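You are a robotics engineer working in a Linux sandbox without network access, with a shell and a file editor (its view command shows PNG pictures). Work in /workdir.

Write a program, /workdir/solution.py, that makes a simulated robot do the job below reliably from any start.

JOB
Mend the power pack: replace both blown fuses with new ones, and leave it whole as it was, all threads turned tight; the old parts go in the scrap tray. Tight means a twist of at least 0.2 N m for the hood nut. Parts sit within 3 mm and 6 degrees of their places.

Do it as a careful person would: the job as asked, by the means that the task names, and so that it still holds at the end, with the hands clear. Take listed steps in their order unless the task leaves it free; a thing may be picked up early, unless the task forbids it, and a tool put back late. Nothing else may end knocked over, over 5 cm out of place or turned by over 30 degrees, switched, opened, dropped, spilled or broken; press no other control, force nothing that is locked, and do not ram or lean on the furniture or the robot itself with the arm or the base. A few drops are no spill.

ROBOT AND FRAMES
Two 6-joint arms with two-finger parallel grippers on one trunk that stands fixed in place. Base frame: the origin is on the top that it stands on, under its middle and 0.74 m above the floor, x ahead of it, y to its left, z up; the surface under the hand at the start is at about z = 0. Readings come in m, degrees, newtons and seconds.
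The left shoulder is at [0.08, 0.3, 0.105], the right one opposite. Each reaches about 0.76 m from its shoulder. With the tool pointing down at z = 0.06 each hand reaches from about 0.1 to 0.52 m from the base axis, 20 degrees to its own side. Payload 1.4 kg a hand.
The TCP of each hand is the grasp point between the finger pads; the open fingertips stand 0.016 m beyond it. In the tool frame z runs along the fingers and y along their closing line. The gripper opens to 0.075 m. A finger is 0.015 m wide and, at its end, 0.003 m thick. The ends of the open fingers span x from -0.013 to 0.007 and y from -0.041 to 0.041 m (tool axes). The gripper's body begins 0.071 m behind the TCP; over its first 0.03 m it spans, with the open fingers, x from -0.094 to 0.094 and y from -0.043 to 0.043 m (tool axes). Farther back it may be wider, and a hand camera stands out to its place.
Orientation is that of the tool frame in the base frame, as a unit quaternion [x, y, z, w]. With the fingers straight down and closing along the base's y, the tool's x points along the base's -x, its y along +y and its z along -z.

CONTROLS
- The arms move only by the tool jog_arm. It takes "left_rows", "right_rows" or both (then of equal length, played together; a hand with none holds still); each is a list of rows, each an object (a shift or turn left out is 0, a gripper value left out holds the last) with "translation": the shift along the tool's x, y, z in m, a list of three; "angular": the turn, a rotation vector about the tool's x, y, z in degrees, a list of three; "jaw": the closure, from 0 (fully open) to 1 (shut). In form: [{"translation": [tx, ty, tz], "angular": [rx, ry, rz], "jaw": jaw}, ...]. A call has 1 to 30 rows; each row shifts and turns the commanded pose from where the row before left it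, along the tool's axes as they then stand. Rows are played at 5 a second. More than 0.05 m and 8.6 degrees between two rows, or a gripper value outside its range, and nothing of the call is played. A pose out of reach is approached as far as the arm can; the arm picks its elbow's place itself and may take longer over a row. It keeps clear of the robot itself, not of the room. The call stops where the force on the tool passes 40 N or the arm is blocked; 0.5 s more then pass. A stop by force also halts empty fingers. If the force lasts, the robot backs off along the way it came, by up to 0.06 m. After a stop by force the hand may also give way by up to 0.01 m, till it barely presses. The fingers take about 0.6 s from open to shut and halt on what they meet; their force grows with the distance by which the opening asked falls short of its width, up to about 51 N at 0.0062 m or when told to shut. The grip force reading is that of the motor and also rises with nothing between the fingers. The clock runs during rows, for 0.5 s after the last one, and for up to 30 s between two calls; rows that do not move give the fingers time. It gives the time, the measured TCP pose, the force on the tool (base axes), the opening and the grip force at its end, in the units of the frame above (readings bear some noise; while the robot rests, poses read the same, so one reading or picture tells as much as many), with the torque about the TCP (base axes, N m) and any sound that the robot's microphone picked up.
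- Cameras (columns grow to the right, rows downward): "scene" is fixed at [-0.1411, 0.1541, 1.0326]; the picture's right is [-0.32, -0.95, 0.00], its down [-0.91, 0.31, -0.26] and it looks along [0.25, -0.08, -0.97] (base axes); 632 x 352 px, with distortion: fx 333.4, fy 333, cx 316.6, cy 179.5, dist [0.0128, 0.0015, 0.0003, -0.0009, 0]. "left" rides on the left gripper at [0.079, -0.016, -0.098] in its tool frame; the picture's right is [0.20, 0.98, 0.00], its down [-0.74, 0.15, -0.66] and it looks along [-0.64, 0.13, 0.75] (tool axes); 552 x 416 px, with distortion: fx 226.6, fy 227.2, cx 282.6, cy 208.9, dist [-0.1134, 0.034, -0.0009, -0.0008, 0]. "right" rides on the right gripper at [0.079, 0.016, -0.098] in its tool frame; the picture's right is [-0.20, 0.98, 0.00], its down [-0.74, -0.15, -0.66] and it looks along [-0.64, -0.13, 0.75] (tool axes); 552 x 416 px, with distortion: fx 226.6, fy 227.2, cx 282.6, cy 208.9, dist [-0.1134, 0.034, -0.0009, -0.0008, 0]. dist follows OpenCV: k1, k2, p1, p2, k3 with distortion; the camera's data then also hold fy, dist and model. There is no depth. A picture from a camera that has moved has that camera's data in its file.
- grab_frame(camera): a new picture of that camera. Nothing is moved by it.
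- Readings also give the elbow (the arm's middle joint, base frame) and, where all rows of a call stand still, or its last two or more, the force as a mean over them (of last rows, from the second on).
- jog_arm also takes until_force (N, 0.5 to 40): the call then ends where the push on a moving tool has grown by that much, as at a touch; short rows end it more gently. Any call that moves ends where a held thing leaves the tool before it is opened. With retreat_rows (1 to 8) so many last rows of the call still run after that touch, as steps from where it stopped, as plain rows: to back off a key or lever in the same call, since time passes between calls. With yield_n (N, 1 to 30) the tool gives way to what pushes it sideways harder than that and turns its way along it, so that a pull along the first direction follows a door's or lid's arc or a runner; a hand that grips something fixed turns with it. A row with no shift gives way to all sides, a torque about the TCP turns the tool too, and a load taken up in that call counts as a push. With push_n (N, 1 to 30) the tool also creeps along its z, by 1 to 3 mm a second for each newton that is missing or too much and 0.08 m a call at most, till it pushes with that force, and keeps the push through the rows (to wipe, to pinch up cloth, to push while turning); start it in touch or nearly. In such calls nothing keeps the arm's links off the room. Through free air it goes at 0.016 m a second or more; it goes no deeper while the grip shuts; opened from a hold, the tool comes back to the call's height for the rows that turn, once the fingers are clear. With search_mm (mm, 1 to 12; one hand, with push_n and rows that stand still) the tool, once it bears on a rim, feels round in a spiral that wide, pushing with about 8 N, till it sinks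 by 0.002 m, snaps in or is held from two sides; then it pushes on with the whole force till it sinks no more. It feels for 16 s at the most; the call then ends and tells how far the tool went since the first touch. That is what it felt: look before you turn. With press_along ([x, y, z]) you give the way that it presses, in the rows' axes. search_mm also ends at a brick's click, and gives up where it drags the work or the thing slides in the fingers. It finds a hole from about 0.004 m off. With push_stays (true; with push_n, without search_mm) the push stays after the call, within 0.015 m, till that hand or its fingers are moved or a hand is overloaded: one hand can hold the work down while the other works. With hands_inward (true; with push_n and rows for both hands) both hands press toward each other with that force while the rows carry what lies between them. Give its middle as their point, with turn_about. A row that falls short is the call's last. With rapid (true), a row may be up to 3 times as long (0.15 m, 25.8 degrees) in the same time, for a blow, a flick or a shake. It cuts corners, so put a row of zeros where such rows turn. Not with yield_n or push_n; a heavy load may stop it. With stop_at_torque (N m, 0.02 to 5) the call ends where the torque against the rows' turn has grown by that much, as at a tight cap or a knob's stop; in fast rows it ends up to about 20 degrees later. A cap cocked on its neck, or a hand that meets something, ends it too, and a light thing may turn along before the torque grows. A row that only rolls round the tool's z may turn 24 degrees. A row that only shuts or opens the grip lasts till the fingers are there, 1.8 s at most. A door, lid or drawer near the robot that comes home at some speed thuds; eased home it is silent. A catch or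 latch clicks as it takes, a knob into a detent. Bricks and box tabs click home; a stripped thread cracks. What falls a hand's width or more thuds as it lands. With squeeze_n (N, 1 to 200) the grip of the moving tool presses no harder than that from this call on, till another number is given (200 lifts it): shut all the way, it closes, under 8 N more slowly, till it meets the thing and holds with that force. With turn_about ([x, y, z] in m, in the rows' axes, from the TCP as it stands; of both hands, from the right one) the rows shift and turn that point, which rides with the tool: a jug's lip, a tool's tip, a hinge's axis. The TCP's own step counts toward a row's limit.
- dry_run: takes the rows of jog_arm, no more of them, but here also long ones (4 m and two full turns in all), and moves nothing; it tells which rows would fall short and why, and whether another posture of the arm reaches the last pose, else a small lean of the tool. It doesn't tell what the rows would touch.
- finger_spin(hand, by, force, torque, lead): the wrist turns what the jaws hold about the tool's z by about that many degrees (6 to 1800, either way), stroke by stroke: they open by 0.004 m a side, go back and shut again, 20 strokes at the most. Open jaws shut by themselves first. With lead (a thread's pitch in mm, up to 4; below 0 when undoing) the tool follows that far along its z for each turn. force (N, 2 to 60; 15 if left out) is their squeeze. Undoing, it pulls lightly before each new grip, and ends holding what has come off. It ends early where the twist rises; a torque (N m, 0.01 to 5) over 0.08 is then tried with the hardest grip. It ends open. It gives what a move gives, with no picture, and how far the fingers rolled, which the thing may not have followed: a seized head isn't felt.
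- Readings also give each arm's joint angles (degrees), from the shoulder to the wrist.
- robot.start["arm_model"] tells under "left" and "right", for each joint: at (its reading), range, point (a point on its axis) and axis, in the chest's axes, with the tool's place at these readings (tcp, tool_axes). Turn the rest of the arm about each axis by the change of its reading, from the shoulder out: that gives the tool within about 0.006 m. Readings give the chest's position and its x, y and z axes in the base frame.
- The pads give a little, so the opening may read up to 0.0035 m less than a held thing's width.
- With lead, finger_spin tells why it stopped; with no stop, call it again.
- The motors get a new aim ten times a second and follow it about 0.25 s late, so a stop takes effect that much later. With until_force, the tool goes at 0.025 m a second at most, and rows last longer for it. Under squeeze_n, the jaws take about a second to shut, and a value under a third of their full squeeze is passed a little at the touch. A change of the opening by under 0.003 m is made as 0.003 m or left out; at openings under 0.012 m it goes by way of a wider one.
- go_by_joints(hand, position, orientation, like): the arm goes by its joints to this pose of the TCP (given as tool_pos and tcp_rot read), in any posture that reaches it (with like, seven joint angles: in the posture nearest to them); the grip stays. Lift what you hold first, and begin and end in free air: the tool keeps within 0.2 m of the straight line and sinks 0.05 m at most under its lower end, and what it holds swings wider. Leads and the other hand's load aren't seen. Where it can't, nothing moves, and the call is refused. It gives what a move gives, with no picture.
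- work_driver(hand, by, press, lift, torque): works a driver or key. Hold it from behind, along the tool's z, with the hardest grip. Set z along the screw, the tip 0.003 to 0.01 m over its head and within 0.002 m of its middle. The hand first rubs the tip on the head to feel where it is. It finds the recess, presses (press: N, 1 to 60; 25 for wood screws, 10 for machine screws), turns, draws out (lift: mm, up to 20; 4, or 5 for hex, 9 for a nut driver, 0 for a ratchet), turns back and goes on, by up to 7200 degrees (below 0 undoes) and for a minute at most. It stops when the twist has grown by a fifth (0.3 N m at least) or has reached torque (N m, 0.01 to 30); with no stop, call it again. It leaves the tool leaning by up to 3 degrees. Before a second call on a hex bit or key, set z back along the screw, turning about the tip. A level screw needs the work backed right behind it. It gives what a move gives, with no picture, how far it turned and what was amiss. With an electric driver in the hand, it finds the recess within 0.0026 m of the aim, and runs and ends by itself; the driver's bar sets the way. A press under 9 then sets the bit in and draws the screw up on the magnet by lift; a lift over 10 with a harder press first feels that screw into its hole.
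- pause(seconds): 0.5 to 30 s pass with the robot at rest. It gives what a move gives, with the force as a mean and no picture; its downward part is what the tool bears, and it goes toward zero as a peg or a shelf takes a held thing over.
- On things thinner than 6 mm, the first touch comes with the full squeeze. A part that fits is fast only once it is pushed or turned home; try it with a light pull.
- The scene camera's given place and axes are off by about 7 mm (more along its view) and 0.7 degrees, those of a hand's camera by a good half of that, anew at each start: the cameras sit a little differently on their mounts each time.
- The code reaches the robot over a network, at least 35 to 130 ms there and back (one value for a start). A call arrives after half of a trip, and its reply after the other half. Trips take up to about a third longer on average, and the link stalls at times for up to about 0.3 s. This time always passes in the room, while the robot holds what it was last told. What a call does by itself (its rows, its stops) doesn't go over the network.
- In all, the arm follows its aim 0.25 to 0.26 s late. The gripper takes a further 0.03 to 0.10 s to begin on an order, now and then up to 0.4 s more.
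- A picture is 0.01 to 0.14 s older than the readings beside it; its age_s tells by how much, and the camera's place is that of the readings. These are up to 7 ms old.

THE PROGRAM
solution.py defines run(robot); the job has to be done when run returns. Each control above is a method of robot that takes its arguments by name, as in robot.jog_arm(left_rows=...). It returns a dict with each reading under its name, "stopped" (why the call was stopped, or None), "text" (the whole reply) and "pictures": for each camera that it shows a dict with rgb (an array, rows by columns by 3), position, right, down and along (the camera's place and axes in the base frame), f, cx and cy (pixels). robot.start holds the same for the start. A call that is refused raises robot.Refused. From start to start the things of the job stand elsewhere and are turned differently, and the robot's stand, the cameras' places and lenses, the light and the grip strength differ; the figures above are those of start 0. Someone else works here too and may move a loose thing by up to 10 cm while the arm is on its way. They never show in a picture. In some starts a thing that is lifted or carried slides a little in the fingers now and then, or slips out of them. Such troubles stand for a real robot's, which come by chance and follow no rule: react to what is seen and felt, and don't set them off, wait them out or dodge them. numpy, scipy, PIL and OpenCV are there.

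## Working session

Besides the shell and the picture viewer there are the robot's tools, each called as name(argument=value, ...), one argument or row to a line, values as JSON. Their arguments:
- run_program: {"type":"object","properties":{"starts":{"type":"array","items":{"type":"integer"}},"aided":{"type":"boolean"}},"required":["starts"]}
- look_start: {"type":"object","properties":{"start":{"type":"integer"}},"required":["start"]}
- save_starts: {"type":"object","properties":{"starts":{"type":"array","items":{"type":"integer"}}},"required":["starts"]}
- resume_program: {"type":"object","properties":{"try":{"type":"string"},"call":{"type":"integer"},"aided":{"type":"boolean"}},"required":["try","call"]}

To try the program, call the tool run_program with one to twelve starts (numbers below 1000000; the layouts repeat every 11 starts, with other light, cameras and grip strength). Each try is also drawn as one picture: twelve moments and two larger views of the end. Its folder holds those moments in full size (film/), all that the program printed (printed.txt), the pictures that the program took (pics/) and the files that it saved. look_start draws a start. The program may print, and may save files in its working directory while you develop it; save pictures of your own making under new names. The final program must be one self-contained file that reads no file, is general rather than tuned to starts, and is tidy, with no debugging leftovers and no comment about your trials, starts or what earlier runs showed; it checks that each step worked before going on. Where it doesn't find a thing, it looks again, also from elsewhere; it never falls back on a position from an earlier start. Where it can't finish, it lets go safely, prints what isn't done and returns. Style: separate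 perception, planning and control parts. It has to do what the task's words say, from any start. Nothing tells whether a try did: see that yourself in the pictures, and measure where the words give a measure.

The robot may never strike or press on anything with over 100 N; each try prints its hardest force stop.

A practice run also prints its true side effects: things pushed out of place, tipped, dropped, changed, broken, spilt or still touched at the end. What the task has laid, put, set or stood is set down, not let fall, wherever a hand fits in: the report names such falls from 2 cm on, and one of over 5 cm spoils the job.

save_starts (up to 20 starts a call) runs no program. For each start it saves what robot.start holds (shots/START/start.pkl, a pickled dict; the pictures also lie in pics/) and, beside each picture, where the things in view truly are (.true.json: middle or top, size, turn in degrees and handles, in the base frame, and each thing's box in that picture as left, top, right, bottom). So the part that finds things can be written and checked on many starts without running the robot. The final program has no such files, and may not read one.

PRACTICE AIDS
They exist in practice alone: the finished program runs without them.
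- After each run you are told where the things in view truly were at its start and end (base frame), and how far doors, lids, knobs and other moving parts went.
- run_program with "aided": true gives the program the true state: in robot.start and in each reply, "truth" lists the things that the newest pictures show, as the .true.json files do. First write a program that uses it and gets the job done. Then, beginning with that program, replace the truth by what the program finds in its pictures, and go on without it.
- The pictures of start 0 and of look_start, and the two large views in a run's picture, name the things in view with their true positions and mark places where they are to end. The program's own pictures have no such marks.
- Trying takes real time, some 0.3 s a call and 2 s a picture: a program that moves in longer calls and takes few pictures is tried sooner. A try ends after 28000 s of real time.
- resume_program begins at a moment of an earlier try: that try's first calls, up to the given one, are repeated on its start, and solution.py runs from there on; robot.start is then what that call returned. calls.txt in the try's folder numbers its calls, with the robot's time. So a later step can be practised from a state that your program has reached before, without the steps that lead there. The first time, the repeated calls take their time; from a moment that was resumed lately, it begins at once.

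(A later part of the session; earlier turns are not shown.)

```bash
cd /workdir/src; ls; wc -l p*.py; grep -n "class Silhouette" -A 140 p2_perception.py | head -260
```

```text
build.py
dev_wrap.py
main.py
p0_head.py
p1_geometry.py
p2_perception.py
p3_planning.py
p4_control.py
p5_job.py
rs.sh
x_clip.py
x_drop.py
x_dry.py
x_flip.py
x_fuse.py
x_job.py
x_nut.py
x_survey.py
x_t.py
    20 p0_head.py
   274 p1_geometry.py
   783 p2_perception.py
   401 p3_planning.py
   375 p4_control.py
   537 p5_job.py
  2390 total
511:class Silhouette:
512-    """The brass around a spot, to be compared with the ways in which a nut can lie there."""
513-
514-    PLAY = 14  # by how many cells the spot may be off
515-
516-    def __init__(self, view, spot):
517-        self.view, self.plan = view, Plan.around(spot[:3, 3], 0.032, 0.0005)
518-        rgb, seen = self.plan.lay_out(view)
519-        yellow = ramp(np.log((rgb[..., :2].min(-1) + 10) / (rgb[..., 2] + 10)), 0.15, 0.45)  # also where it mirrors
520-        self.seen = seen.astype(np.float32)
521-        self.brass = cv2.morphologyEx(np.maximum(yellow, glare(rgb)), cv2.MORPH_CLOSE, np.ones((5, 5))) * self.seen
522-
523-    def cast(self, body):
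524-        """The cells that a nut hides."""
525-        origin, eye, hidden = self.plan.points[0, 0], self.view.eye, np.zeros_like(self.seen)
526-        for corners in NUT_BODY:
527-            sight = apply(body, corners) - eye
528-            cells = (eye + sight * (origin - eye)[2] / sight[:, 2:] - origin)[:, :2] / self.plan.step
529-            cv2.fillConvexPoly(hidden, cv2.convexHull(np.int32(16 * cells)), 1, shift=4)
530-        return hidden[self.PLAY:-self.PLAY, self.PLAY:-self.PLAY]
531-
532-    def bore_shows(self, body):
533-        """How much darker a nut's bore is than the face around it, if that is turned to the camera."""
534-        facing = unit(apply(inverse(body), self.view.eye))[2]
535-        rings = np.array([cylinder(radius, np.sign(facing) * NUT_HEIGHT / 2) for radius in (0.001, 0.0022, 0.0042, 0.006)])
536-        bore, face = np.split(np.log(sample(self.view.rgb[..., 0], self.view.project(apply(body, rings)), 0) + 10), 2)
537-        return np.clip(np.median(face) - bore.mean(), 0, 1) * min(1.0, abs(facing) / 0.4)
538-
539-    def match(self, kind, guess):
540-        """The certainty and the pose of a nut that lies like this near the guess."""
541-        lie = frame(rotation=turn(90 * NUTS.index(kind) * Y))
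542-        shape = self.cast(guess @ lie)
543-        pairs = (self.brass, shape), (self.seen, shape), (self.brass, cv2.dilate(shape, np.ones((15, 15))))
544-        shared, seen, near = (cv2.matchTemplate(*pair, cv2.TM_CCORR) for pair in pairs)
545-        overlaps = shared / np.maximum(seen + near - shared, 0.6 * shape.sum())
546-        y, x = np.argwhere(overlaps > overlaps.max() - 0.01).mean(0) - self.PLAY
547-        pose = shifted(guess, (x * X + y * Y) * self.plan.step)
548-        return overlaps.max() + 0.3 * self.bore_shows(pose @ lie) - 0.27, pose
549-
550-
551-def find_nuts(view, kind, centre, radius):
552-    """The nuts on the surface where one of this kind would be at the centre, as (certainty, pose, how it may lie)."""
553-    found, surface = [], centre[2] - HEIGHT_AT_REST[kind]
554-    for _, spot in spot_nuts(view, centre, radius, least=0.3)[:6]:
555-        silhouette = Silhouette(view, spot)
556-        for lie in NUTS:
557-            guess, yaws = view.at_height(spot, surface + HEIGHT_AT_REST[lie]), range(0, 360, 8)
558-            matches = (silhouette.match(lie, turned(guess, yaw * Z)) for yaw in (yaws[:1] if lie in FLAT_NUTS else yaws))
559-            found.append((*max(matches, key=itemgetter(0)), lie))
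560-    return found
561-
562-
563-def find_pack(views):
564-    """The closed pack, by a pair of nuts with the hood's slots between them."""
565-    nuts = [(score, pose[:3, 3], view)
566-            for view in views for score, pose in spot_nuts(view, np.append(view.eye[:2], STUD_TOP), 0.3)]
567-    span = np.linalg.norm(STUDS[1] - STUDS[0])
568-    pairs = [(a, b) for a, b in itertools.permutations(nuts, 2) if abs(np.linalg.norm(b[1] - a[1]) - span) < 0.04]
569-    pairs.sort(key=lambda pair: -2 * pair[0][0] - pair[1][0] - (pair[0][2] is pair[1][2]))
570-    for (_, a, view), (_, b, _) in pairs[:24]:
571-        middle, yaw = a + span / 2 * unit(b - a), np.degrees(np.arctan2(b[1] - a[1], b[0] - a[0]))
572-        hood = find_hood(view, level((*middle[:2], 0), yaw))
573-        if hood is not None:
574-            return levelled(hood)
575-    return None
576-
577-
578-def clips_seen(view, pack):
579-    """How much brass there is where the open pack has its fuse clips."""
580-    clip = lattice((-0.005, -0.008, 0), (0.005, 0.008, 0), 0.001)
581-    clips = [holder + side * 0.015 * X + clip for holder in HOLDERS for side in (1, -1)]
582-    return sample(brassiness(view.rgb), view.project(apply(pack, np.vstack(clips))), 0).mean()
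583-
584-
585-def shows_fuse(view, seat):
586-    """Whether a fuse hides the green board between a holder's clips."""
587-    body = view.project(apply(seat, lattice((-0.009, -0.001, 0.002), (0.009, 0.001, 0.002), 0.001)))
588-    return sample(boardness(view.rgb), body, 1).mean() < 0.1
589-
590-
591-# ---- what is where -------------------------------------------------------------------
592-
593-@dataclass(eq=False)
594-class Thing:
595-    kind: str  # "hood", or one of NUTS or FUSES
596-    pose: np.ndarray = field(default_factory=frame)
597-    place: str = None  # "pack" (mounted), "hand" or what it lies on; None while that isn't known
598-    seat: np.ndarray = field(default_factory=frame)  # where it is mounted, in the pack's frame
599-    tried: list = field(default_factory=list)  # the arms and yaws of the grasps that haven't got it
600-    spots: list = field(default_factory=list)  # where it has been set down
601-    hints: list = field(default_factory=list)  # the sightings of a search, however doubtful
602-
603-
604-@dataclass
605-class World:
606-    """What is known of the table. The fixtures are poses, or None while they haven't been seen."""
607-    pack: np.ndarray = None
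608-    tray: np.ndarray = None
609-    rest: np.ndarray = None
610-    leaflet: np.ndarray = None  # at the middle of its front foot, with y toward its back
611-    table: TableMap = None
612-    things: list = field(default_factory=list)
613-
614-    def all(self, *kinds):
615-        return [thing for thing in self.things if thing.kind in kinds]
616-
617-    @property
618-    def hood(self):
619-        return self.all("hood")[0]
620-
621-    def obstacles(self, without=(), floor=0.0):
622-        """All that a hand working on a surface at this height has to keep off."""
623-        found = FURNITURE + FOOT_PLATES
624-        if self.pack is not None:
625-            found += [block(self.pack, PACK_HALF, 0, DECK), box(self.pack, (-0.064, 0.018, 0), (0.08, 0.052, 0.084))]
626-            found += [block(self.pack @ frame(stud), (0.004, 0.004), -0.06, 0) for stud in STUDS]
627-            found += [block(self.pack @ frame(holder), (0.022, 0.008), -0.02, 0.002) for holder in HOLDERS]
628-        if self.tray is not None:
629-            for axis, side in itertools.product((0, 1), (1, -1)):
630-                wall = TRAY_HALF.copy()
631-                wall[axis] = 0.003
632-                middle = np.eye(3)[axis] * side * (TRAY_HALF[axis] - 0.003)
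633-                found.append(block(self.tray @ frame(middle), wall, 0, TRAY_RIM))
634-        if self.rest is not None:
635-            found += [block(self.rest @ frame(cradle), (0.003, 0.01), 0, REST_TOP) for cradle in CRADLES]
636-            if floor < REST_BASE / 2:
637-                found.append(block(self.rest, REST_HALF, 0, REST_BASE))
638-        if self.leaflet is not None:
639-            board, half = self.leaflet @ frame(rotation=turn(-LEAFLET_LEAN * X)), LEAFLET_WIDTH / 2 + 0.012
640-            found.append(box(board, (-half, -0.008, 0), (half, 0.2, LEAFLET_LENGTH)))
641-        things = [thing for thing in self.things if thing.place and thing not in without]
642-        return found + [part for thing in things for part in boxes_of(thing)]
643-
644-    def screens(self, height=0.0):
645-        """The corners of all that is tall enough to hide things lying at this height."""
646-        ball = unit(lattice((-1, -1, -1), (1, 1, 1), 1))
647-        rods = [np.vstack([start + radius * ball, end + radius * ball]) for start, end, radius in TRUNK]
648-        parts = rods + [corners_of(obstacle) for obstacle in self.obstacles(without=self.all(*NUTS, *FUSES))]
649-        tall = [corners for corners in parts if corners[:, 2].max() > height + 0.03]
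650-        return [np.maximum(corners, (-np.inf, -np.inf, height)) for corners in tall]
651-
```

```bash
cd /workdir/src; cat p0_head.py p1_geometry.py
```

```text
"""Mends the power pack: both blown fuses go to the scrap tray, two new ones go in,
and the hood is put back and screwed tight.

Lengths are in metres and angles in degrees. A pose is a 4 x 4 matrix in the base frame.
The file has five parts: geometry, perception, planning, control and the job itself.
"""
import copy
import functools
import itertools
import re
from dataclasses import dataclass, field, replace
from operator import itemgetter

import cv2
import numpy as np
from scipy.ndimage import map_coordinates
from scipy.optimize import least_squares
from scipy.spatial import ConvexHull
from scipy.spatial.transform import Rotation

# ======================================================================================
# Geometry: frames, the arms' kinematics and the shapes of the things
# ======================================================================================

X, Y, Z = np.eye(3)
FINGERS_DOWN = np.diag([-1.0, 1.0, -1.0])
HALF_TURN = np.diag([-1.0, -1.0, 1.0, 1.0])
inverse = np.linalg.inv


def turn(vector):
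    """The rotation for a rotation vector in degrees."""
    return cv2.Rodrigues(np.radians(np.asarray(vector, float)))[0]


def turn_between(start, end):
    """The rotation vector (base axes) that turns one pose into another."""
    return Rotation.from_matrix(end[:3, :3] @ start[:3, :3].T).as_rotvec(degrees=True)


def frame(position=(0, 0, 0), rotation=np.eye(3)):
    pose = np.eye(4)
    pose[:3, :3], pose[:3, 3] = rotation, position
    return pose


def level(position, yaw=0.0):
    return frame(position, turn(yaw * Z))


def levelled(pose, height=0.0):
    """The pose with its tilt taken out, at this height."""
    return level((*pose[:2, 3], height), yaw_of(pose))


def pointing_down(position, yaw):
    """A tool pose; at yaw 0 the hand's camera is on the side toward -x."""
    return frame(position, turn(yaw * Z) @ FINGERS_DOWN)


def shifted(pose, by):
    return frame(pose[:3, 3] + by, pose[:3, :3])


def turned(pose, vector):
    """The pose turned about its own origin by a rotation vector in base axes."""
    return frame(pose[:3, 3], turn(vector) @ pose[:3, :3])


def apply(pose, points):
    return np.asarray(points, float) @ pose[:3, :3].T + pose[:3, 3]


def yaw_of(pose):
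    return np.degrees(np.arctan2(pose[1, 0], pose[0, 0]))


def tilt_of(pose):
    return np.degrees(np.arccos(np.clip(pose[2, 2], -1, 1)))


def angle_between(a, b):
    return np.linalg.norm(turn_between(a, b))


def distance_between(a, b):
    return np.linalg.norm(a[:3, 3] - b[:3, 3])


def apart(a, b):
    """The horizontal distance between two poses."""
    return np.linalg.norm(a[:2, 3] - b[:2, 3])


def wrapped(degrees, period=360):
    return (degrees + period / 2) % period - period / 2


def aligned(pose, like):
    """The pose, or the same turned half round, whichever is more like another."""
    return pose if pose[:2, 0] @ like[:2, 0] >= 0 else pose @ HALF_TURN


def unit(vectors):
    return vectors / np.maximum(np.linalg.norm(vectors, axis=-1, keepdims=True), 1e-12)


def heading(degrees):
    return turn(degrees * Z) @ X


def lattice(low, high, step):
    """Points that fill a box, at most a step apart."""
    counts = np.ceil(np.subtract(high, low) / step - 1e-6).astype(int) + 1
    return np.array(list(itertools.product(*(np.linspace(*axis) for axis in zip(low, high, counts)))))


def straight_line(start, end, step, turn_step=7.0):
    """Evenly spaced poses from just after start up to end."""
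    shift, rotation = end[:3, 3] - start[:3, 3], turn_between(start, end)
    count = int(np.ceil(max(np.linalg.norm(shift) / step, np.linalg.norm(rotation) / turn_step, 1)))
    return [turned(shifted(start, shift * t), rotation * t) for t in np.arange(1, count + 1) / count]


class Kinematics:
    """One arm. Its true joint angles are the motors' readings plus `offsets`."""

    LIMITS = np.array([[-148, 173], [-88, 118], [2, 175], [-88, 88], [2, 178], [-118, 118]], float)
    UPPER_ARM, FOREARM, WRIST, TOOL = 0.264, (0.245, 0, 0.06), 0.074, np.array([0.044, 0, 0.1663])

    def __init__(self, side):
        self.sign = 1 if side == "left" else -1
        self.base = np.array([0.06, 0.3 * self.sign, 0.105])
        self.offsets = np.zeros(6)

    def skeleton(self, q):
        """The shoulder, the elbow, the wrist's frame (x pointing outward) and the tool's pose."""
        plane = turn(-self.sign * q[0] * Z)
        shoulder = self.base + plane @ (0.02 * X)
        elbow = shoulder + plane @ turn(q[1] * Y) @ (self.UPPER_ARM * Z)
        pitched = plane @ turn((q[1] + q[2] + q[3] - 180) * Y)
        wrist = elbow + plane @ turn((q[1] + q[2] - 90) * Y) @ self.FOREARM - pitched @ (self.WRIST * Z)
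        rotation = pitched @ turn(self.sign * (q[4] - 90) * X) @ turn(self.sign * q[5] * Z) @ FINGERS_DOWN
        return shoulder, elbow, frame(wrist, pitched), frame(wrist + rotation @ self.TOOL, rotation)

    def forward(self, q):
        return self.skeleton(q)[3]

    def joints(self, pose):
        """The joint angles for a pose; where it is too far, those of the stretched arm, off limits."""
        wrist = pose[:3, 3] - pose[:3, :3] @ self.TOOL - self.base
        bearing = np.degrees(np.arctan2(wrist[1], wrist[0]))
        hand = turn(-bearing * Z) @ pose[:3, :3] @ FINGERS_DOWN
        pitch = np.arctan2(hand[0, 2], hand[2, 2])
        roll = -np.arcsin(np.clip(hand[1, 2], -1, 1))
        spin = np.arctan2(hand[1, 0], hand[1, 1])
        out = np.hypot(wrist[0], wrist[1]) - 0.02 + self.WRIST * np.sin(pitch)
        up = wrist[2] + self.WRIST * np.cos(pitch)
        upper, fore = self.UPPER_ARM, np.linalg.norm(self.FOREARM)
        cosine = (out ** 2 + up ** 2 - upper ** 2 - fore ** 2) / (2 * upper * fore)
        if abs(cosine) > 0.98:
            return np.full(6, 999.0)
        bend = np.arccos(cosine)
        shoulder = np.arctan2(out, up) - np.arctan2(fore * np.sin(bend), upper + fore * cosine)
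        elbow = bend + np.arctan2(self.FOREARM[2], self.FOREARM[0])
        return np.degrees([-self.sign * np.radians(bearing), shoulder, elbow, pitch + np.pi - shoulder - elbow,
                           self.sign * roll + np.pi / 2, self.sign * spin])

    def true_pose(self, read):
        return self.forward(self.joints(read) + self.offsets)

    def read_pose(self, true):
        return self.forward(self.joints(true) - self.offsets)

    def slack(self, true):
        """How far the nearest joint is from its limit with the tool at this pose."""
        q = self.joints(true) - self.offsets
        return min((q - self.LIMITS[:, 0]).min(), (self.LIMITS[:, 1] - q).min())

    def bearing(self, pose):
        return np.degrees(np.arctan2(pose[1, 3] - self.base[1], pose[0, 3] - self.base[0]))

    def radius(self, pose):
        return np.linalg.norm(pose[:2, 3] - self.base[:2])

    def polar(self, radius, bearing, height):
        return np.append((self.base + radius * heading(bearing))[:2], height)


# The pack's frame lies on the table under its middle, with x along it and y toward its back.
# The hood's frame has the same origin while the hood is on.
PACK_HALF = np.array([0.09, 0.06])
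DECK, HOOD_TOP, HANDLE_TOP, STUD_TOP = 0.046, 0.09, 0.118, 0.101
BOARD_HALF = np.array([0.082, 0.052])
STUDS = [np.array([x, 0, STUD_TOP]) for x in (-0.072, 0.072)]
HOLDERS = [np.array([x, -0.028, 0.0615]) for x in (-0.029, 0.029)]  # the middles of seated fuses
SLOT_PITCH, SLOT_WIDTH, SLOT_SPAN, SLOTS = 0.008, 0.00236, (0.024, 0.050), 13
NUT_RADIUS, NUT_HEIGHT, BORE, THREAD_PITCH = 0.013, 0.014, 0.003, 0.001
NUT_SEATED, NUT_FREE = HOOD_TOP + NUT_HEIGHT / 2, 0.103  # the heights of its middle at the two ends of the thread
FUSE_RADIUS, FUSE_LENGTH = 0.005, 0.038
TRAY_HALF, TRAY_FLOOR, TRAY_RIM = np.array([0.065, 0.05]), 0.004, 0.022
REST_HALF, REST_BASE, REST_TOP = np.array([0.03, 0.045]), 0.01, 0.022
CRADLES = [np.array([x, y, 0]) for x in (-0.015, 0.015) for y in (-0.024, 0.024)]  # on the fuse rest
LEAFLET_WIDTH, LEAFLET_LEAN, LEAFLET_LENGTH = 0.42, 33.0, 0.32
HANDLE_WIDTH = 0.015
# A nut is a disc on a collar. Dropped, it may lie with the collar up, or stand on its edge with that toward its -x.
# Each quarter turn brings it one place nearer to the head of this list.
NUTS = ("nut", "nut on edge", "overturned nut")
FLAT_NUTS, FUSES = ("nut", "overturned nut"), ("new fuse", "blown fuse")
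HALF_SIZE = {"nut on edge": (NUT_HEIGHT / 2, NUT_RADIUS, NUT_RADIUS),
             **dict.fromkeys(FLAT_NUTS, (NUT_RADIUS, NUT_RADIUS, NUT_HEIGHT / 2)),
             **dict.fromkeys(FUSES, (FUSE_LENGTH / 2, FUSE_RADIUS, FUSE_RADIUS))}
HEIGHT_AT_REST = {"hood": -DECK, **{kind: half[2] for kind, half in HALF_SIZE.items()}}  # of a thing's origin
FINGERTIP = 0.0156  # beyond the TCP
CAMERA = np.array([0.079, 0, -0.098])  # about where it is in the tool frame


def cylinder(radius, *heights):
    """Points on level circles about the z axis."""
    return np.array([radius * heading(angle) + height * Z for height in heights for angle in range(0, 360, 12)])


FUSE_SHAPE = [cylinder(FUSE_RADIUS, -FUSE_LENGTH / 2, FUSE_LENGTH / 2)[:, ::-1]]
TRAY_SHAPE = [np.vstack([corner + cylinder(0.008, 0, TRAY_RIM)
                         for corner in lattice((*0.008 - TRAY_HALF, 0), (*TRAY_HALF - 0.008, 0), 1)])]
SHAPES = {"nut": [cylinder(0.0127, NUT_HEIGHT / 2), cylinder(BORE, NUT_HEIGHT / 2)],
          "stud": [cylinder(BORE, HOOD_TOP - STUD_TOP, 0)], "tray": TRAY_SHAPE, **dict.fromkeys(FUSES, FUSE_SHAPE)}
NUT_BODY = [cylinder(0.0122, -0.0015, 0.0065), cylinder(0.0075, -0.0065, -0.0015)]  # disc and collar, less their blur


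def finger_outline(z, opening):
    """The corners of the cross-section of the finger on the +y side, at this tool z."""
    far = max(-0.005 - 0.92 * (FINGERTIP - z), -0.051)
    thickness = np.interp(z, [-0.05, -0.014, FINGERTIP], [0.0238, 0.00855, 0.0025])
    inner = opening / 2
    return np.array([[0.0067, inner, z], [0.0067, inner + thickness, z],
                     [far, inner + max(thickness / 2, 0.0025), z], [far, inner, z]])


def hand_parts(opening):
    """The hand as convex parts, each given by its corners in the tool frame."""
    heights = (FINGERTIP, -0.014, -0.035, -0.05, -0.065)
    fingers = [np.vstack([finger_outline(a, opening), finger_outline(b, opening)]) * [1, side, 1]
               for side in (1, -1) for a, b in zip(heights, heights[1:])]
    half = max(0.045, opening / 2 + 0.024)
    return fingers + [np.array(list(itertools.product((-0.094, 0.008), (-half, half), (-0.053, -0.14))))]


def box(pose, low, high):
    """An obstacle between two corners of a frame, as (inverse pose of its middle, half size)."""
    low, high = np.asarray(low, float), np.asarray(high, float)
    return inverse(pose @ frame((low + high) / 2)), (high - low) / 2


def block(pose, half, bottom, top):
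    return box(pose, (-half[0], -half[1], bottom), (half[0], half[1], top))


def corners_of(obstacle):
    to_box, half = obstacle
    return apply(inverse(to_box), lattice(-half, half, 1.0))


def boxes_of(thing):
    if thing.kind == "hood":
        return [block(thing.pose, PACK_HALF, DECK, HOOD_TOP), block(thing.pose, (0.032, 0.008), HOOD_TOP, HANDLE_TOP)]
    return [(inverse(thing.pose), np.array(HALF_SIZE[thing.kind]))]


def distances_to(points, obstacles):
    """For each obstacle, each point's distance from it; below zero inside it."""
    beyond = np.array([np.abs(apply(to_box, points)) - half for to_box, half in obstacles])
    return np.linalg.norm(np.maximum(beyond, 0), axis=-1) + np.minimum(beyond.max(-1), 0)


def distance_to(points, obstacles):
    return distances_to(points, obstacles).min(0)


def distance_to_rod(points, start, end, radius):
    offsets, rod = points - start, np.subtract(end, start)
    share = np.clip((offsets * rod).sum(-1) / (rod * rod).sum(-1), 0, 1)
    return np.linalg.norm(offsets - share[..., None] * rod, axis=-1) - radius


# The robot's own work place: its table, the bench to the left of that, the wall to the right and the arms' foot plates.
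TABLE_MIDDLE, TABLE_HALF = frame((0.3, -0.078, 0)), np.array([0.4, 0.508])
TABLE = block(TABLE_MIDDLE, TABLE_HALF, -0.1, 0)
FURNITURE = [box(frame(), (-0.2, 0.435, -0.1), (0.8, 0.8, 0.145)), box(frame(), (-0.2, -0.8, -0.1), (0.8, -0.595, 0.6))]
FOOT_PLATES = [block(frame((0.06, y, 0)), (0.04, 0.104), -0.01, 0.008) for y in (0.3, -0.3)]
TRUNK = [((0, 0, -0.05), (0, 0, 0.03), 0.05), ((0, 0, 0), (0, 0, 0.075), 0.035), ((0, 0, 0.09), (-0.14, 0, 0.5), 0.018),
         ((0.06, 0.3, 0), (0.06, 0.3, 0.1), 0.04), ((0.06, -0.3, 0), (0.06, -0.3, 0.1), 0.04)]  # rods: ends and radius
```

```bash
cd /workdir/src; sed -n 1,510p p2_perception.py
```

```text
# ======================================================================================
# Perception: from pictures to poses
# ======================================================================================

def stated_camera_pose(picture):
    axes = np.stack([picture["right"], picture["down"], picture["along"]], 1)
    return frame(picture["position"], Rotation.from_matrix(axes).as_matrix())


@functools.cache
def pixel_rays(shape, lens, distortion):
    """The line of sight of each pixel in the camera's frame, as three rows."""
    pixels = np.indices(shape, np.float32)[::-1].reshape(2, -1).T
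    ideal = cv2.undistortPoints(pixels[:, None].copy(), np.reshape(lens, (3, 3)), np.array(distortion))[:, 0]
    return np.vstack([ideal.T, np.ones(len(ideal), np.float32)])


class View:
    """A picture and the pose of its camera. `blocked` marks where something known hides the view."""

    def __init__(self, picture, pose, tint=1.0):
        self.rgb = np.minimum(picture["rgb"] / tint, 255).astype(np.float32)
        self.pose = pose
        self.lens = np.array([[picture["f"], 0, picture["cx"]], [0, picture["fy"], picture["cy"]], [0, 0, 1]])
        self.distortion = np.asarray(picture["dist"], float)
        self.blocked = np.zeros(self.rgb.shape[:2], np.uint8)

    @property
    def eye(self):
        return self.pose[:3, 3]

    def block(self, parts):
        rays = pixel_rays(self.blocked.shape, tuple(self.lens.ravel()), tuple(self.distortion))
        for corners in parts:
            faces = ConvexHull(np.vstack([np.zeros(3), apply(inverse(self.pose), corners)])).equations
            through_eye = faces[np.abs(faces[:, 3]) < 1e-9, :3].astype(np.float32)
            self.blocked |= (through_eye @ rays < 0).all(0).reshape(self.blocked.shape)
        self.blocked = cv2.dilate(self.blocked, np.ones((3, 3), np.uint8))

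    def behind(self, parts):
        """A copy of the view that has these convex parts blocked as well."""
        view = copy.copy(self)
        view.blocked = self.blocked.copy()
        view.block(parts)
        return view

    def project(self, points):
        seen = (points - self.eye) @ self.pose[:3, :3]
        x, y = (np.clip(seen[..., i] / np.maximum(seen[..., 2], 1e-4), -4, 4) for i in (0, 1))
        k1, k2, p1, p2, k3 = self.distortion
        r2 = x * x + y * y
        gain = 1 + r2 * (k1 + r2 * (k2 + r2 * k3))
        bent = np.stack([x * gain + 2 * p1 * x * y + p2 * (r2 + 2 * x * x),
                         y * gain + p1 * (r2 + 2 * y * y) + 2 * p2 * x * y], -1)
        return bent * np.diag(self.lens)[:2] + self.lens[:2, 2]

    def at_height(self, pose, height):
        """The pose moved along its line of sight to this height."""
        sight = pose[:3, 3] - self.eye
        return shifted(pose, sight * (height - pose[2, 3]) / sight[2])

    def sees(self, pixels):
        return sample(self.blocked, pixels, outside=1) == 0

    def smooth(self, sigma=0.5):
        return cv2.GaussianBlur(self.rgb, (0, 0), sigma)


def sample(image, pixels, outside=np.nan):
    return map_coordinates(image, [pixels[..., 1], pixels[..., 0]], order=1, cval=outside, output=float)


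class Plan:
    """A level grid of cells over a rectangle, on which views are laid out as seen from above."""

    def __init__(self, low, high, height, step):
        self.step = step
        xs, ys = (np.arange(a, b + step / 2, step) for a, b in zip(low[:2], high[:2]))
        self.points = np.stack([*np.meshgrid(xs, ys), np.full((len(ys), len(xs)), height)], -1)

    @classmethod
    def around(cls, point, radius, step):
        return cls(point - radius, point + radius, point[2], step)

    def lay_out(self, view):
        """The view's colour at each cell, and whether the cell is seen at all."""
        pixels = view.project(self.points).astype(np.float32)
        rgb = cv2.remap(view.rgb, pixels, None, cv2.INTER_LINEAR, borderMode=cv2.BORDER_REPLICATE)
        hidden = cv2.remap(view.blocked, pixels, None, cv2.INTER_NEAREST, borderValue=1)
        return rgb, hidden == 0

    def match(self, evidence, inside, arounds, radius, yaws=(0,), scales=(1.0,)):
        """Places for a shape, the best first: where the evidence inside it exceeds that in each area around it.

        `inside` and the `arounds` tell for points (x, y) of the shape's frame whether they count.
        Yields the score, the pose and the scale."""
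        reach = int(radius / self.step)
        across, along = np.mgrid[-reach:reach + 1, -reach:reach + 1][::-1] * self.step
        evidence = evidence.astype(np.float32)
        variants = list(itertools.product(yaws, scales))
        best, chosen = np.full(evidence.shape, -np.inf, np.float32), np.zeros(evidence.shape, int)
        for index, (yaw, scale) in enumerate(variants):
            cos, sin, _ = heading(yaw) / scale
            x, y = across * cos + along * sin, along * cos - across * sin
            inner = inside(x, y)
            outers = (around(x, y) & ~inner for around in arounds)
            kernels = (inner / inner.sum() - outer / outer.sum() for outer in outers)
            scores = np.min([cv2.filter2D(evidence, -1, kernel.astype(np.float32), borderType=cv2.BORDER_CONSTANT)
                             for kernel in kernels], 0)
            chosen[scores > best] = index
            best = np.maximum(best, scores)
        while True:
            cell = np.unravel_index(best.argmax(), best.shape)
            yaw, scale = variants[chosen[cell]]
            yield best[cell], level(self.points[cell], yaw), scale
            cv2.circle(best, (int(cell[1]), int(cell[0])), reach // 2, -1e9, -1)


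def rectangle(half_x, half_y, at_x=0.0, at_y=0.0):
    return lambda x, y: (np.abs(x - at_x) < half_x) & (np.abs(y - at_y) < half_y)


def ring(inner, outer):
    return lambda x, y: (np.hypot(x, y) >= inner) & (np.hypot(x, y) < outer)


def ramp(values, low, high):
    return np.clip((values - low) / (high - low), 0, 1)


# ---- fitting a model's edges to a picture --------------------------------------------

def edge(start, end, count, darker):
    """Samples of a straight edge: each a point, the edge's direction and the way to its darker side."""
    start, end = np.asarray(start, float), np.asarray(end, float)
    return np.array([[start + (end - start) * (i + 0.5) / count, unit(end - start), darker] for i in range(count)])


def project_edges(view, edges, pose):
    """The edge samples in the picture, with normals that point to the darker side."""
    pixels = view.project(apply(pose, edges[:, 0]))
    along, darker = (view.project(apply(pose, edges[:, 0] + 1e-4 * edges[:, i])) - pixels for i in (1, 2))
    normals = unit(along)[:, ::-1] * [-1, 1]
    return pixels, normals * np.sign((darker * normals).sum(1))[:, None]


def trace(image, pixels, normals, reach):
    """Where a grey image falls, or a colour image changes, most steeply along each normal, and by how much a pixel."""
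    offsets = np.arange(-reach - 1, reach + 1.01, 0.25)
    lines = pixels[:, None] + offsets[None, :, None] * normals[:, None]
    values = np.array([sample(channel, lines) for channel in np.atleast_3d(image).transpose(2, 0, 1)])
    falls, offsets = np.nan_to_num(values[..., :-4] - values[..., 4:]), offsets[2:-2]
    falls = falls[0] if image.ndim == 2 else np.linalg.norm(falls, axis=0)
    rows, peak = np.arange(len(pixels)), falls[:, 1:-1].argmax(1) + 1
    height = falls[rows, peak]
    near = np.clip(peak[:, None] + np.arange(-4, 5), 0, len(offsets) - 1)
    weights = np.maximum(falls[rows[:, None], near] - 0.4 * height[:, None], 0)
    shift = (weights * offsets[near]).sum(1) / np.maximum(weights.sum(1), 1e-9)
    is_peak = (height >= falls[rows, peak - 1]) & (height >= falls[rows, peak + 1])
    return pixels + normals * shift[:, None], height * is_peak


def fit_edges(view, image, edges, guess, freedom, reaches, contrast, pivot=None, keep=None):
    """The pose near the guess at which the model's edges lie on the image's.

    `freedom` is how far the guess may be off along and about its own axes, turning about the pivot.
    Returns the pose and, for each edge sample, how many pixels from its place it was found."""
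    centre = guess if pivot is None else frame(pivot, guess[:3, :3])
    freedom = np.asarray(freedom, float)

    def posed(change):
        shift, rotation = np.split(change * freedom, 2)
        return centre @ frame(shift, turn(rotation)) @ inverse(centre) @ guess

    def misses(change):
        return ((view.project(apply(posed(change), edges[:, 0])) - found) * normals).sum(1)

    def costs(change, scale):
        """Edges that are far off count for little; the guess always counts."""
        miss = misses(change)[used] / scale
        return np.append(scale * np.sign(miss) * np.sqrt(np.log1p(miss ** 2)), 0.3 * change)

    change = np.zeros(6)
    for reach in reaches:
        pixels, normals = project_edges(view, edges, posed(change))
        found, strength = trace(image, pixels, normals, reach)
        used = (strength > contrast) & view.sees(found)
        if keep is not None:
            used &= keep(found, normals)
        change = least_squares(costs, change, args=(0.15 * reach + 0.1,), max_nfev=20).x
    return posed(change), np.where(used, np.abs(misses(change)), np.inf)


def hues(rgb):
    """Two channels that shade doesn't change, and the brightness."""
    red, green, blue = np.log(np.moveaxis(rgb, -1, 0) + 10)
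    return np.stack([(red - blue) / 2, green - (red + blue) / 2, 0.3 * green], -1)


def edge_image(view, kind):
    """The channels in which a thing's outline shows best."""
    rgb = view.smooth()
    if kind == "nut":
        return (rgb[..., :1] - rgb[..., 2:]) / 200
    return rgb / 200 if kind == "blown fuse" else hues(rgb)  # a blown fuse's dark sides mirror the ground's hue


def outline(view, corners, pose):
    """Edge samples around a convex shape, as the view sees it at this pose."""
    pixels = view.project(apply(pose, corners))
    hull = cv2.convexHull(pixels.astype(np.float32), returnPoints=False).ravel()
    sides = [(a, b, 1 + int(np.linalg.norm(pixels[a] - pixels[b]) / 2)) for a, b in zip(hull, np.roll(hull, 1))]
    return np.concatenate([edge(corners[a], corners[b], count, corners.mean(0) - corners[a]) for a, b, count in sides])


def fit_shape(view, kind, guess, freedom, reaches=(4, 3, 2, 1.5)):
    """The pose at which a thing fills its outline, and the share of the visible outline that bears it out."""
    edges = np.concatenate([outline(view, corners, guess) for corners in SHAPES[kind]])
    pose, misses = fit_edges(view, edge_image(view, kind), edges, guess, freedom, reaches, 0.025)
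    visible = view.sees(view.project(apply(pose, edges[:, 0])))
    return pose, (misses < 0.8).sum() / max(visible.sum(), 0.5 * len(edges))


def best_fit(view, kind, guess, freedom, along=X, spread=(0, 0.003, -0.003, 0.006, -0.006)):
    """The best of the fits that begin at several points along one of the thing's axes."""
    return max((fit_shape(view, kind, guess @ frame(by * along), freedom) for by in spread), key=itemgetter(1))


# ---- the hand's own camera -----------------------------------------------------------

def finger_edges(opening, camera_y):
    """The fingers' outline as the hand's camera sees it."""
    lines = [((5.8, 0.5, 15.6), (6.4, 1.8, 15.6), 2, -Z), ((6.5, 3.3, 12.7), (6.4, 6.8, -6.8), 8, -Y),
             ((6.6, 10.8, -19.4), (6.4, 22.5, -47.1), 14, -Y), ((-9.6, -0.2, 10), (-48.7, 2.3, -32.5), 14, Y)]
    edges = []
    for side in (1, -1):
        mirror, jaw = np.array([1, side, 1]), side * (opening / 2 + 0.0004) * Y
        inner_face_shows = side * camera_y - opening / 2 < -0.012
        edges += [edge(mirror * start / 1e3 + jaw, mirror * end / 1e3 + jaw, count, mirror * darker)
                  for start, end, count, darker in lines[:4 if inner_face_shows else 3]]
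    return np.concatenate(edges)


def calibrate_mount(picture, opening, stated):
    """The camera's pose in the tool frame, from where the fingers are in its picture."""
    view = View(picture, stated)
    image = view.smooth(0.6).max(2)
    edges = finger_edges(opening, stated[1, 3])
    _, normals = project_edges(view, edges, np.eye(4))
    shifts = lattice((-0.009, -0.009, -0.018), (0.009, 0.009, 0.018), (0.001, 0.001, 0.002)) @ stated[:3, :3].T
    pixels = view.project(edges[None, :, 0] + shifts[:, None])
    outside, inside = (np.log(sample(image, pixels + side * 2.5 * normals, 0) + 40) for side in (-1, 1))
    guess = frame(shifts[np.clip(outside - inside, -0.3, 0.3).mean(1).argmax()])
    fingers, _ = fit_edges(view, image, edges, guess, [0.003] * 3 + [0.15] * 3, (4, 2, 2), 4, pivot=view.eye)
    return inverse(fingers) @ stated


def camera_tint(picture, opening, mount):
    """The camera's colour cast, from how the grey hand looks in its picture."""
    view = View(picture, mount)
    view.block(hand_parts(opening))
    hand = view.rgb[cv2.erode(view.blocked, np.ones((15, 15), np.uint8)) > 0]
    low, high = np.percentile(hand.sum(1), (20, 85))
    grey = hand[(hand.sum(1) > low) & (hand.sum(1) < high)].mean(0)
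    return grey / grey.max()


# ---- the pack ------------------------------------------------------------------------

def slot_edges():
    near, far = SLOT_SPAN
    edges = []
    for x, side in itertools.product((np.arange(SLOTS) - SLOTS // 2) * SLOT_PITCH, (1, -1)):
        for flank in (1, -1):
            start, end = ((x + flank * SLOT_WIDTH / 2, side * y, HOOD_TOP) for y in (near + 0.002, far - 0.002))
            edges.append(edge(start, end, 5, -flank * X))
        for y, inward in ((side * near, side * Y), (side * far, -side * Y)):
            edges.append(edge((x - 0.001, y, HOOD_TOP), (x + 0.001, y, HOOD_TOP), 1, inward))
    return np.concatenate(edges)


def on_slots(x, y):
    in_row = (np.abs(x) < SLOTS * SLOT_PITCH / 2) & (np.abs(np.abs(y) - np.mean(SLOT_SPAN)) < np.ptp(SLOT_SPAN) / 2)
    return in_row & (np.abs((x + SLOT_PITCH / 2) % SLOT_PITCH - SLOT_PITCH / 2) < 0.0015)


def find_hood(view, guess, radius=0.03, turns=8):
    """The hood's pose by its two rows of slots, within this far and this many degrees of the guess."""
    plan = Plan.around(apply(guess, HOOD_TOP * Z), radius + 0.075, 0.0007)
    rgb, seen = plan.lay_out(view)
    blue = rgb[..., 2]
    filled = cv2.morphologyEx(blue, cv2.MORPH_CLOSE, cv2.getStructuringElement(cv2.MORPH_ELLIPSE, (9, 9)))
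    grooves = np.clip((filled - blue) / (filled + 10), 0, 0.3) * seen
    yaws, scales = yaw_of(guess) + np.arange(-turns, turns + 0.1, 2), np.arange(0.88, 1.13, 0.02)
    _, top, scale = next(plan.match(grooves, on_slots, [rectangle(0.06, 0.056)], 0.09, yaws, scales))
    top[:3, 3] = view.eye + (top[:3, 3] - view.eye) / scale
    image, edges = np.log(view.smooth()[..., 2] + 10), slot_edges()
    pose, misses = fit_edges(view, image, edges, top @ frame(-HOOD_TOP * Z), [0.02] * 3 + [5] * 3,
                             (3, 3, 3, 2, 2, 1.5, 1.5), 0.08, pivot=top[:3, 3])
    visible = view.sees(view.project(apply(pose, edges[:, 0])))
    return pose if (misses < 0.5).sum() > max(70, 0.55 * visible.sum()) else None


def greenness(rgb):
    return (rgb[..., 1] - np.maximum(rgb[..., 0], rgb[..., 2])) / (rgb[..., 1] + 10)


def boardness(rgb):
    return ramp(greenness(rgb), 0.1, 0.25)


def rim_edges():
    """Where the open pack's green board meets its pale rim."""
    a, b = BOARD_HALF
    flanks = [edge((0.003 - a, side * b, DECK), (a - 0.003, side * b, DECK), 50, -side * Y) for side in (1, -1)]
    ends = [edge((side * a, 0.003 - b, DECK), (side * a, b - 0.003, DECK), 34, -side * X) for side in (1, -1)]
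    return np.concatenate(flanks + ends)


def clip_edges():
    """The tops of the four brass clips, each a U that opens toward the middle of its holder."""
    lines = [((22.7, 0.8), (22.7, 7.5), 4, X), ((19.5, 0), (19.5, 4.5), 3, -X), ((12, 8.3), (21.7, 8.3), 5, Y),
             ((12, 5.5), (18.5, 5.5), 4, -Y), ((11, 6.2), (11, 7.6), 1, -X)]
    mirrors = [np.array([x, y, 1]) for x in (1, -1) for y in (1, -1)]
    edges = []
    for holder, mirror, (*ends, count, darker) in itertools.product(HOLDERS, mirrors, lines):
        start, end = (holder + mirror * (*point, 1.5) / 1e3 for point in ends)
        edges.append(edge(start, end, count, mirror * darker))
    return np.concatenate(edges)


def find_board(view, guess):
    """The open pack's pose by the rim of its board and by its clips."""
    rgb, rim = view.smooth(), rim_edges()
    green, brass = greenness(rgb), brassiness(rgb)
    edges = np.concatenate([rim, clip_edges()])
    on_rim, along_pack = np.arange(len(edges)) < len(rim), np.abs(edges[:, 1, 0]) > 0.5

    def has_its_colour(pixels, normals):
        green_inside = sample(green, pixels + 3.5 * normals, 0) > 0.12
        return np.where(on_rim, green_inside, sample(brass, pixels - 1.5 * normals, 0) > 0.3)

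    pose, misses = fit_edges(view, 2 * rgb[..., 0] - rgb[..., 2], edges, guess, [0.003] * 3 + [0.15, 0.15, 0.6],
                             (11, 7, 5, 3, 2, 2), 12, pivot=view.eye, keep=has_its_colour)
    return pose if (misses[along_pack] < 0.6).sum() >= 25 and (misses[~along_pack] < 0.6).sum() >= 12 else None


def calibrate_joints(sightings, pack):
    """Sets the arms' joint offsets so that all sightings agree on one level pack; returns its pose.

    A sighting is an arm's kinematics, its tool's pose as read and the tool's true pose in the pack's frame."""
    arms = list(dict.fromkeys(kinematics for kinematics, _, _ in sightings))
    usual = np.tile([1.0, 1.0, 1.0, 2.0, 2.0, 2.0], len(arms))

    def misses(unknowns):
        placed = level((*unknowns[:2], 0), unknowns[2])
        for kinematics, offsets in zip(arms, unknowns[3:].reshape(-1, 6)):
            kinematics.offsets = offsets
        errors = [unknowns[3:] / usual]
        for kinematics, read, on_pack in sightings:
            believed, seen = kinematics.true_pose(read), placed @ on_pack
            errors += [(believed[:3, 3] - seen[:3, 3]) / 0.001, turn_between(seen, believed) / 0.35]
        return np.concatenate(errors)

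    start = np.concatenate([pack[:2, 3], [yaw_of(pack)], np.zeros(len(usual))])
    best = least_squares(misses, start, x_scale=[0.01, 0.01, 1, *usual], loss="soft_l1").x
    misses(best)
    return level((*best[:2], 0), best[2])


# ---- the table -----------------------------------------------------------------------

def brassiness(rgb):
    red, green, blue = np.moveaxis(rgb, -1, 0) + 10
    return ramp((green - blue) / green, 0.3, 0.45) * (red > 0.95 * green) * (red < 1.7 * green)


def glare(rgb):
    return ramp(rgb[..., :2].min(-1), 215, 240)


def redness(rgb):
    red, green, blue = np.moveaxis(rgb, -1, 0) + 10
    return ramp((red - green) / red, 0.1, 0.3) * ramp(blue / green, 0.72, 0.82)


def woodenness(rgb):
    red, green, blue = np.moveaxis(rgb, -1, 0) + 10
    return ramp((red - green) / red, 0.05, 0.12) * ramp((green - blue) / green, 0.12, 0.2)


def blueness(rgb):
    red, _, blue = np.moveaxis(rgb, -1, 0) + 10
    return ramp((blue - red) / blue, 0.1, 0.25)


def tableness(rgb):
    """How much a colour is that of the blue mat or of the green table top."""
    red, green, blue = np.moveaxis(rgb, -1, 0) + 10
    return np.maximum(blueness(rgb), ramp(1 - (red + blue) / (2 * green), 0.04, 0.1))


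class TableMap:
    """The table as seen from above: for each cell the median colour of all views that show it."""

    def __init__(self, views):
        self.plan = Plan((-0.2, -0.6), (0.5, 0.6), 0.0, 0.003)
        layers = [np.ma.array(rgb, mask=np.dstack([~seen] * 3)) for rgb, seen in map(self.plan.lay_out, views)]
        self.rgb = np.ma.median(np.ma.array(layers), axis=0).filled(0)
        bare = cv2.medianBlur((tableness(self.rgb) > 0.5).astype(np.uint8), 9)
        self.bare_within = cv2.distanceTransform(np.pad(bare, 1), cv2.DIST_L2, 5)[1:-1, 1:-1] * self.plan.step

    def bare_around(self, points):
        """How far the table is bare around each point."""
        return sample(self.bare_within, (points - self.plan.points[0, 0])[..., :2] / self.plan.step, outside=0)

    def find_leaflet(self):
        """By the white margin along its foot."""
        white = (1 - tableness(self.rgb)) * ramp(self.rgb.min(2), 70, 120) - tableness(self.rgb)
        half = LEAFLET_WIDTH / 2
        margin, around = rectangle(half, 0.006, 0, 0.006), rectangle(half + 0.02, 0.016, 0, -0.004)
        score, pose, _ = next(self.plan.match(white, margin, [around], 0.24, range(-150, -29, 2)))
        return pose if score > 0.8 else None


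def find_slab(view, evidence, half, height, near, radius, blur=0.0):
    """The score and the pose (on the table) of the best rectangle of this colour and size in a view."""
    plan = Plan.around(np.append(near[:2], height), radius + half.max(), 0.002)
    rgb, seen = plan.lay_out(view)

    def border(x, y):
        return rectangle(*half + blur + 0.01)(x, y) & ~rectangle(*half + blur)(x, y)

    votes = (2 * evidence(rgb) - 1) * seen
    score, pose, _ = next(plan.match(votes, rectangle(*half), [border], 0.115, range(0, 180, 3)))
    return score / 2, shifted(pose, -height * Z)


def find_tray(view):
    """The certainty and the pose of the scrap tray."""
    score, guess = find_slab(view, redness, TRAY_HALF, TRAY_RIM * 0.7, view.eye, 0.22, blur=0.005)
    if score <= 0.4:
        return score / 2, guess
    pose, share = fit_shape(view, "tray", guess, ON_THE_LEVEL, reaches=(12, 8, 5, 3, 2))
    return score * (1 + share) / 2, pose


# ---- small things --------------------------------------------------------------------

ON_THE_LEVEL = (0.004, 0.004, 0, 0, 0, 10)  # how a thing is free to move in a fit
SURE = 0.5  # the certainty from which a sighting of a nut or a fuse counts


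def spot_nuts(view, centre, radius, least=0.4):
    """Likely nuts at the centre's height, as (score, pose)."""
    plan = Plan.around(centre, radius + NUT_RADIUS, 0.0015)
    rgb, seen = plan.lay_out(view)
    brass = np.maximum(brassiness(rgb), glare(rgb)) * seen
    places = plan.match(brass, ring(0.005, NUT_RADIUS), [ring(0.018, 0.026)], 0.04)
    return [place[:2] for place in itertools.takewhile(lambda place: place[0] > least, places)]


def spot_fuses(view, centre, radius):
    """Likely fuses at the centre's height, as (score, pose). They are greyer than their ground."""
    plan = Plan.around(centre, radius + FUSE_LENGTH / 2, 0.0015)
    rgb, seen = plan.lay_out(view)
    ground = cv2.medianBlur(rgb.astype(np.uint8), 31).astype(np.float32)
    colour, ground_colour = (np.linalg.norm(hues(image)[..., :2] - (0.025, 0), axis=-1) for image in (rgb, ground))
    evidence = np.where(seen, ramp(1 - colour / np.maximum(ground_colour, 0.08), 0.25, 0.6), 0.2)
    flanks = [rectangle(0.016, 0.002, 0, side * 0.0095) for side in (1, -1)]
    ends = [rectangle(0.003, 0.005, side * 0.027) for side in (1, -1)]
    places = plan.match(evidence, rectangle(0.019, 0.004), flanks + ends, 0.036, range(0, 180, 10))
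    return [place[:2] for place in itertools.takewhile(lambda place: place[0] > 0.3, places)]


def fuse_kind(view, pose):
    """A new fuse has a body that is brighter than its ground, a blown one a much darker one."""
    body = lattice((-0.006, -0.002, 0), (0.006, 0.002, 0), 0.001)
    ground = lattice((-0.02, -0.015, 0), (0.02, 0.015, 0), (0.002, 1, 1))
    brightness = view.rgb.max(2)
    body, ground = (np.median(sample(brightness, view.project(apply(pose, points)), 0)) for points in (body, ground))
    return "new fuse" if body > 1.05 * ground else "blown fuse" if body < 0.7 * ground else None


def fit_rims(view, guess):
    """A new fuse's pose, corrected along its length by the rims of its caps, and whether those show."""
    eye = apply(inverse(guess), view.eye)
    near = np.sign(eye[0]) * X
    arc = np.array([turn(angle * X) @ unit(eye * [0, 1, 1]) * FUSE_RADIUS for angle in range(-45, 46, 10)])
    rims = np.array([arc - 0.0104 * near, arc + 0.0104 * near, arc + 0.0197 * near, 0.019 * near - arc])
    slides = np.arange(-0.008, 0.0081, 0.0001)
    slid = rims + slides[:, None, None, None] * X
    before, after = (view.project(apply(guess, slid + by * X)) for by in (-0.0004, 0.0004))
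    channels = np.log(view.smooth() + 10).transpose(2, 0, 1)
    steps = np.linalg.norm([sample(channel, before, 0) - sample(channel, after, 0) for channel in channels], axis=0)
    scores = np.sqrt(np.minimum(steps, 0.35).mean(2)).mean(1) ** 2
    best = (scores - 4 * np.abs(slides)).argmax()
    return (guess @ frame(slides[best] * X), True) if scores[best] > 0.14 else (guess, False)


def find_fuses(view, kind, centre, radius):
    """The fuses of this kind that lie at the centre's height, as (certainty, pose, kind)."""
    spotted = [(score, pose) for score, pose in spot_fuses(view, centre, radius) if fuse_kind(view, pose) == kind]
    found = []
    for score, spot in spotted[:6]:
        pose, share = best_fit(view, kind, spot, ON_THE_LEVEL, spread=(0, 0.003, -0.003))
        found.append((score * share, fit_rims(view, pose)[0] if kind == "new fuse" else pose, kind))
    return found
```

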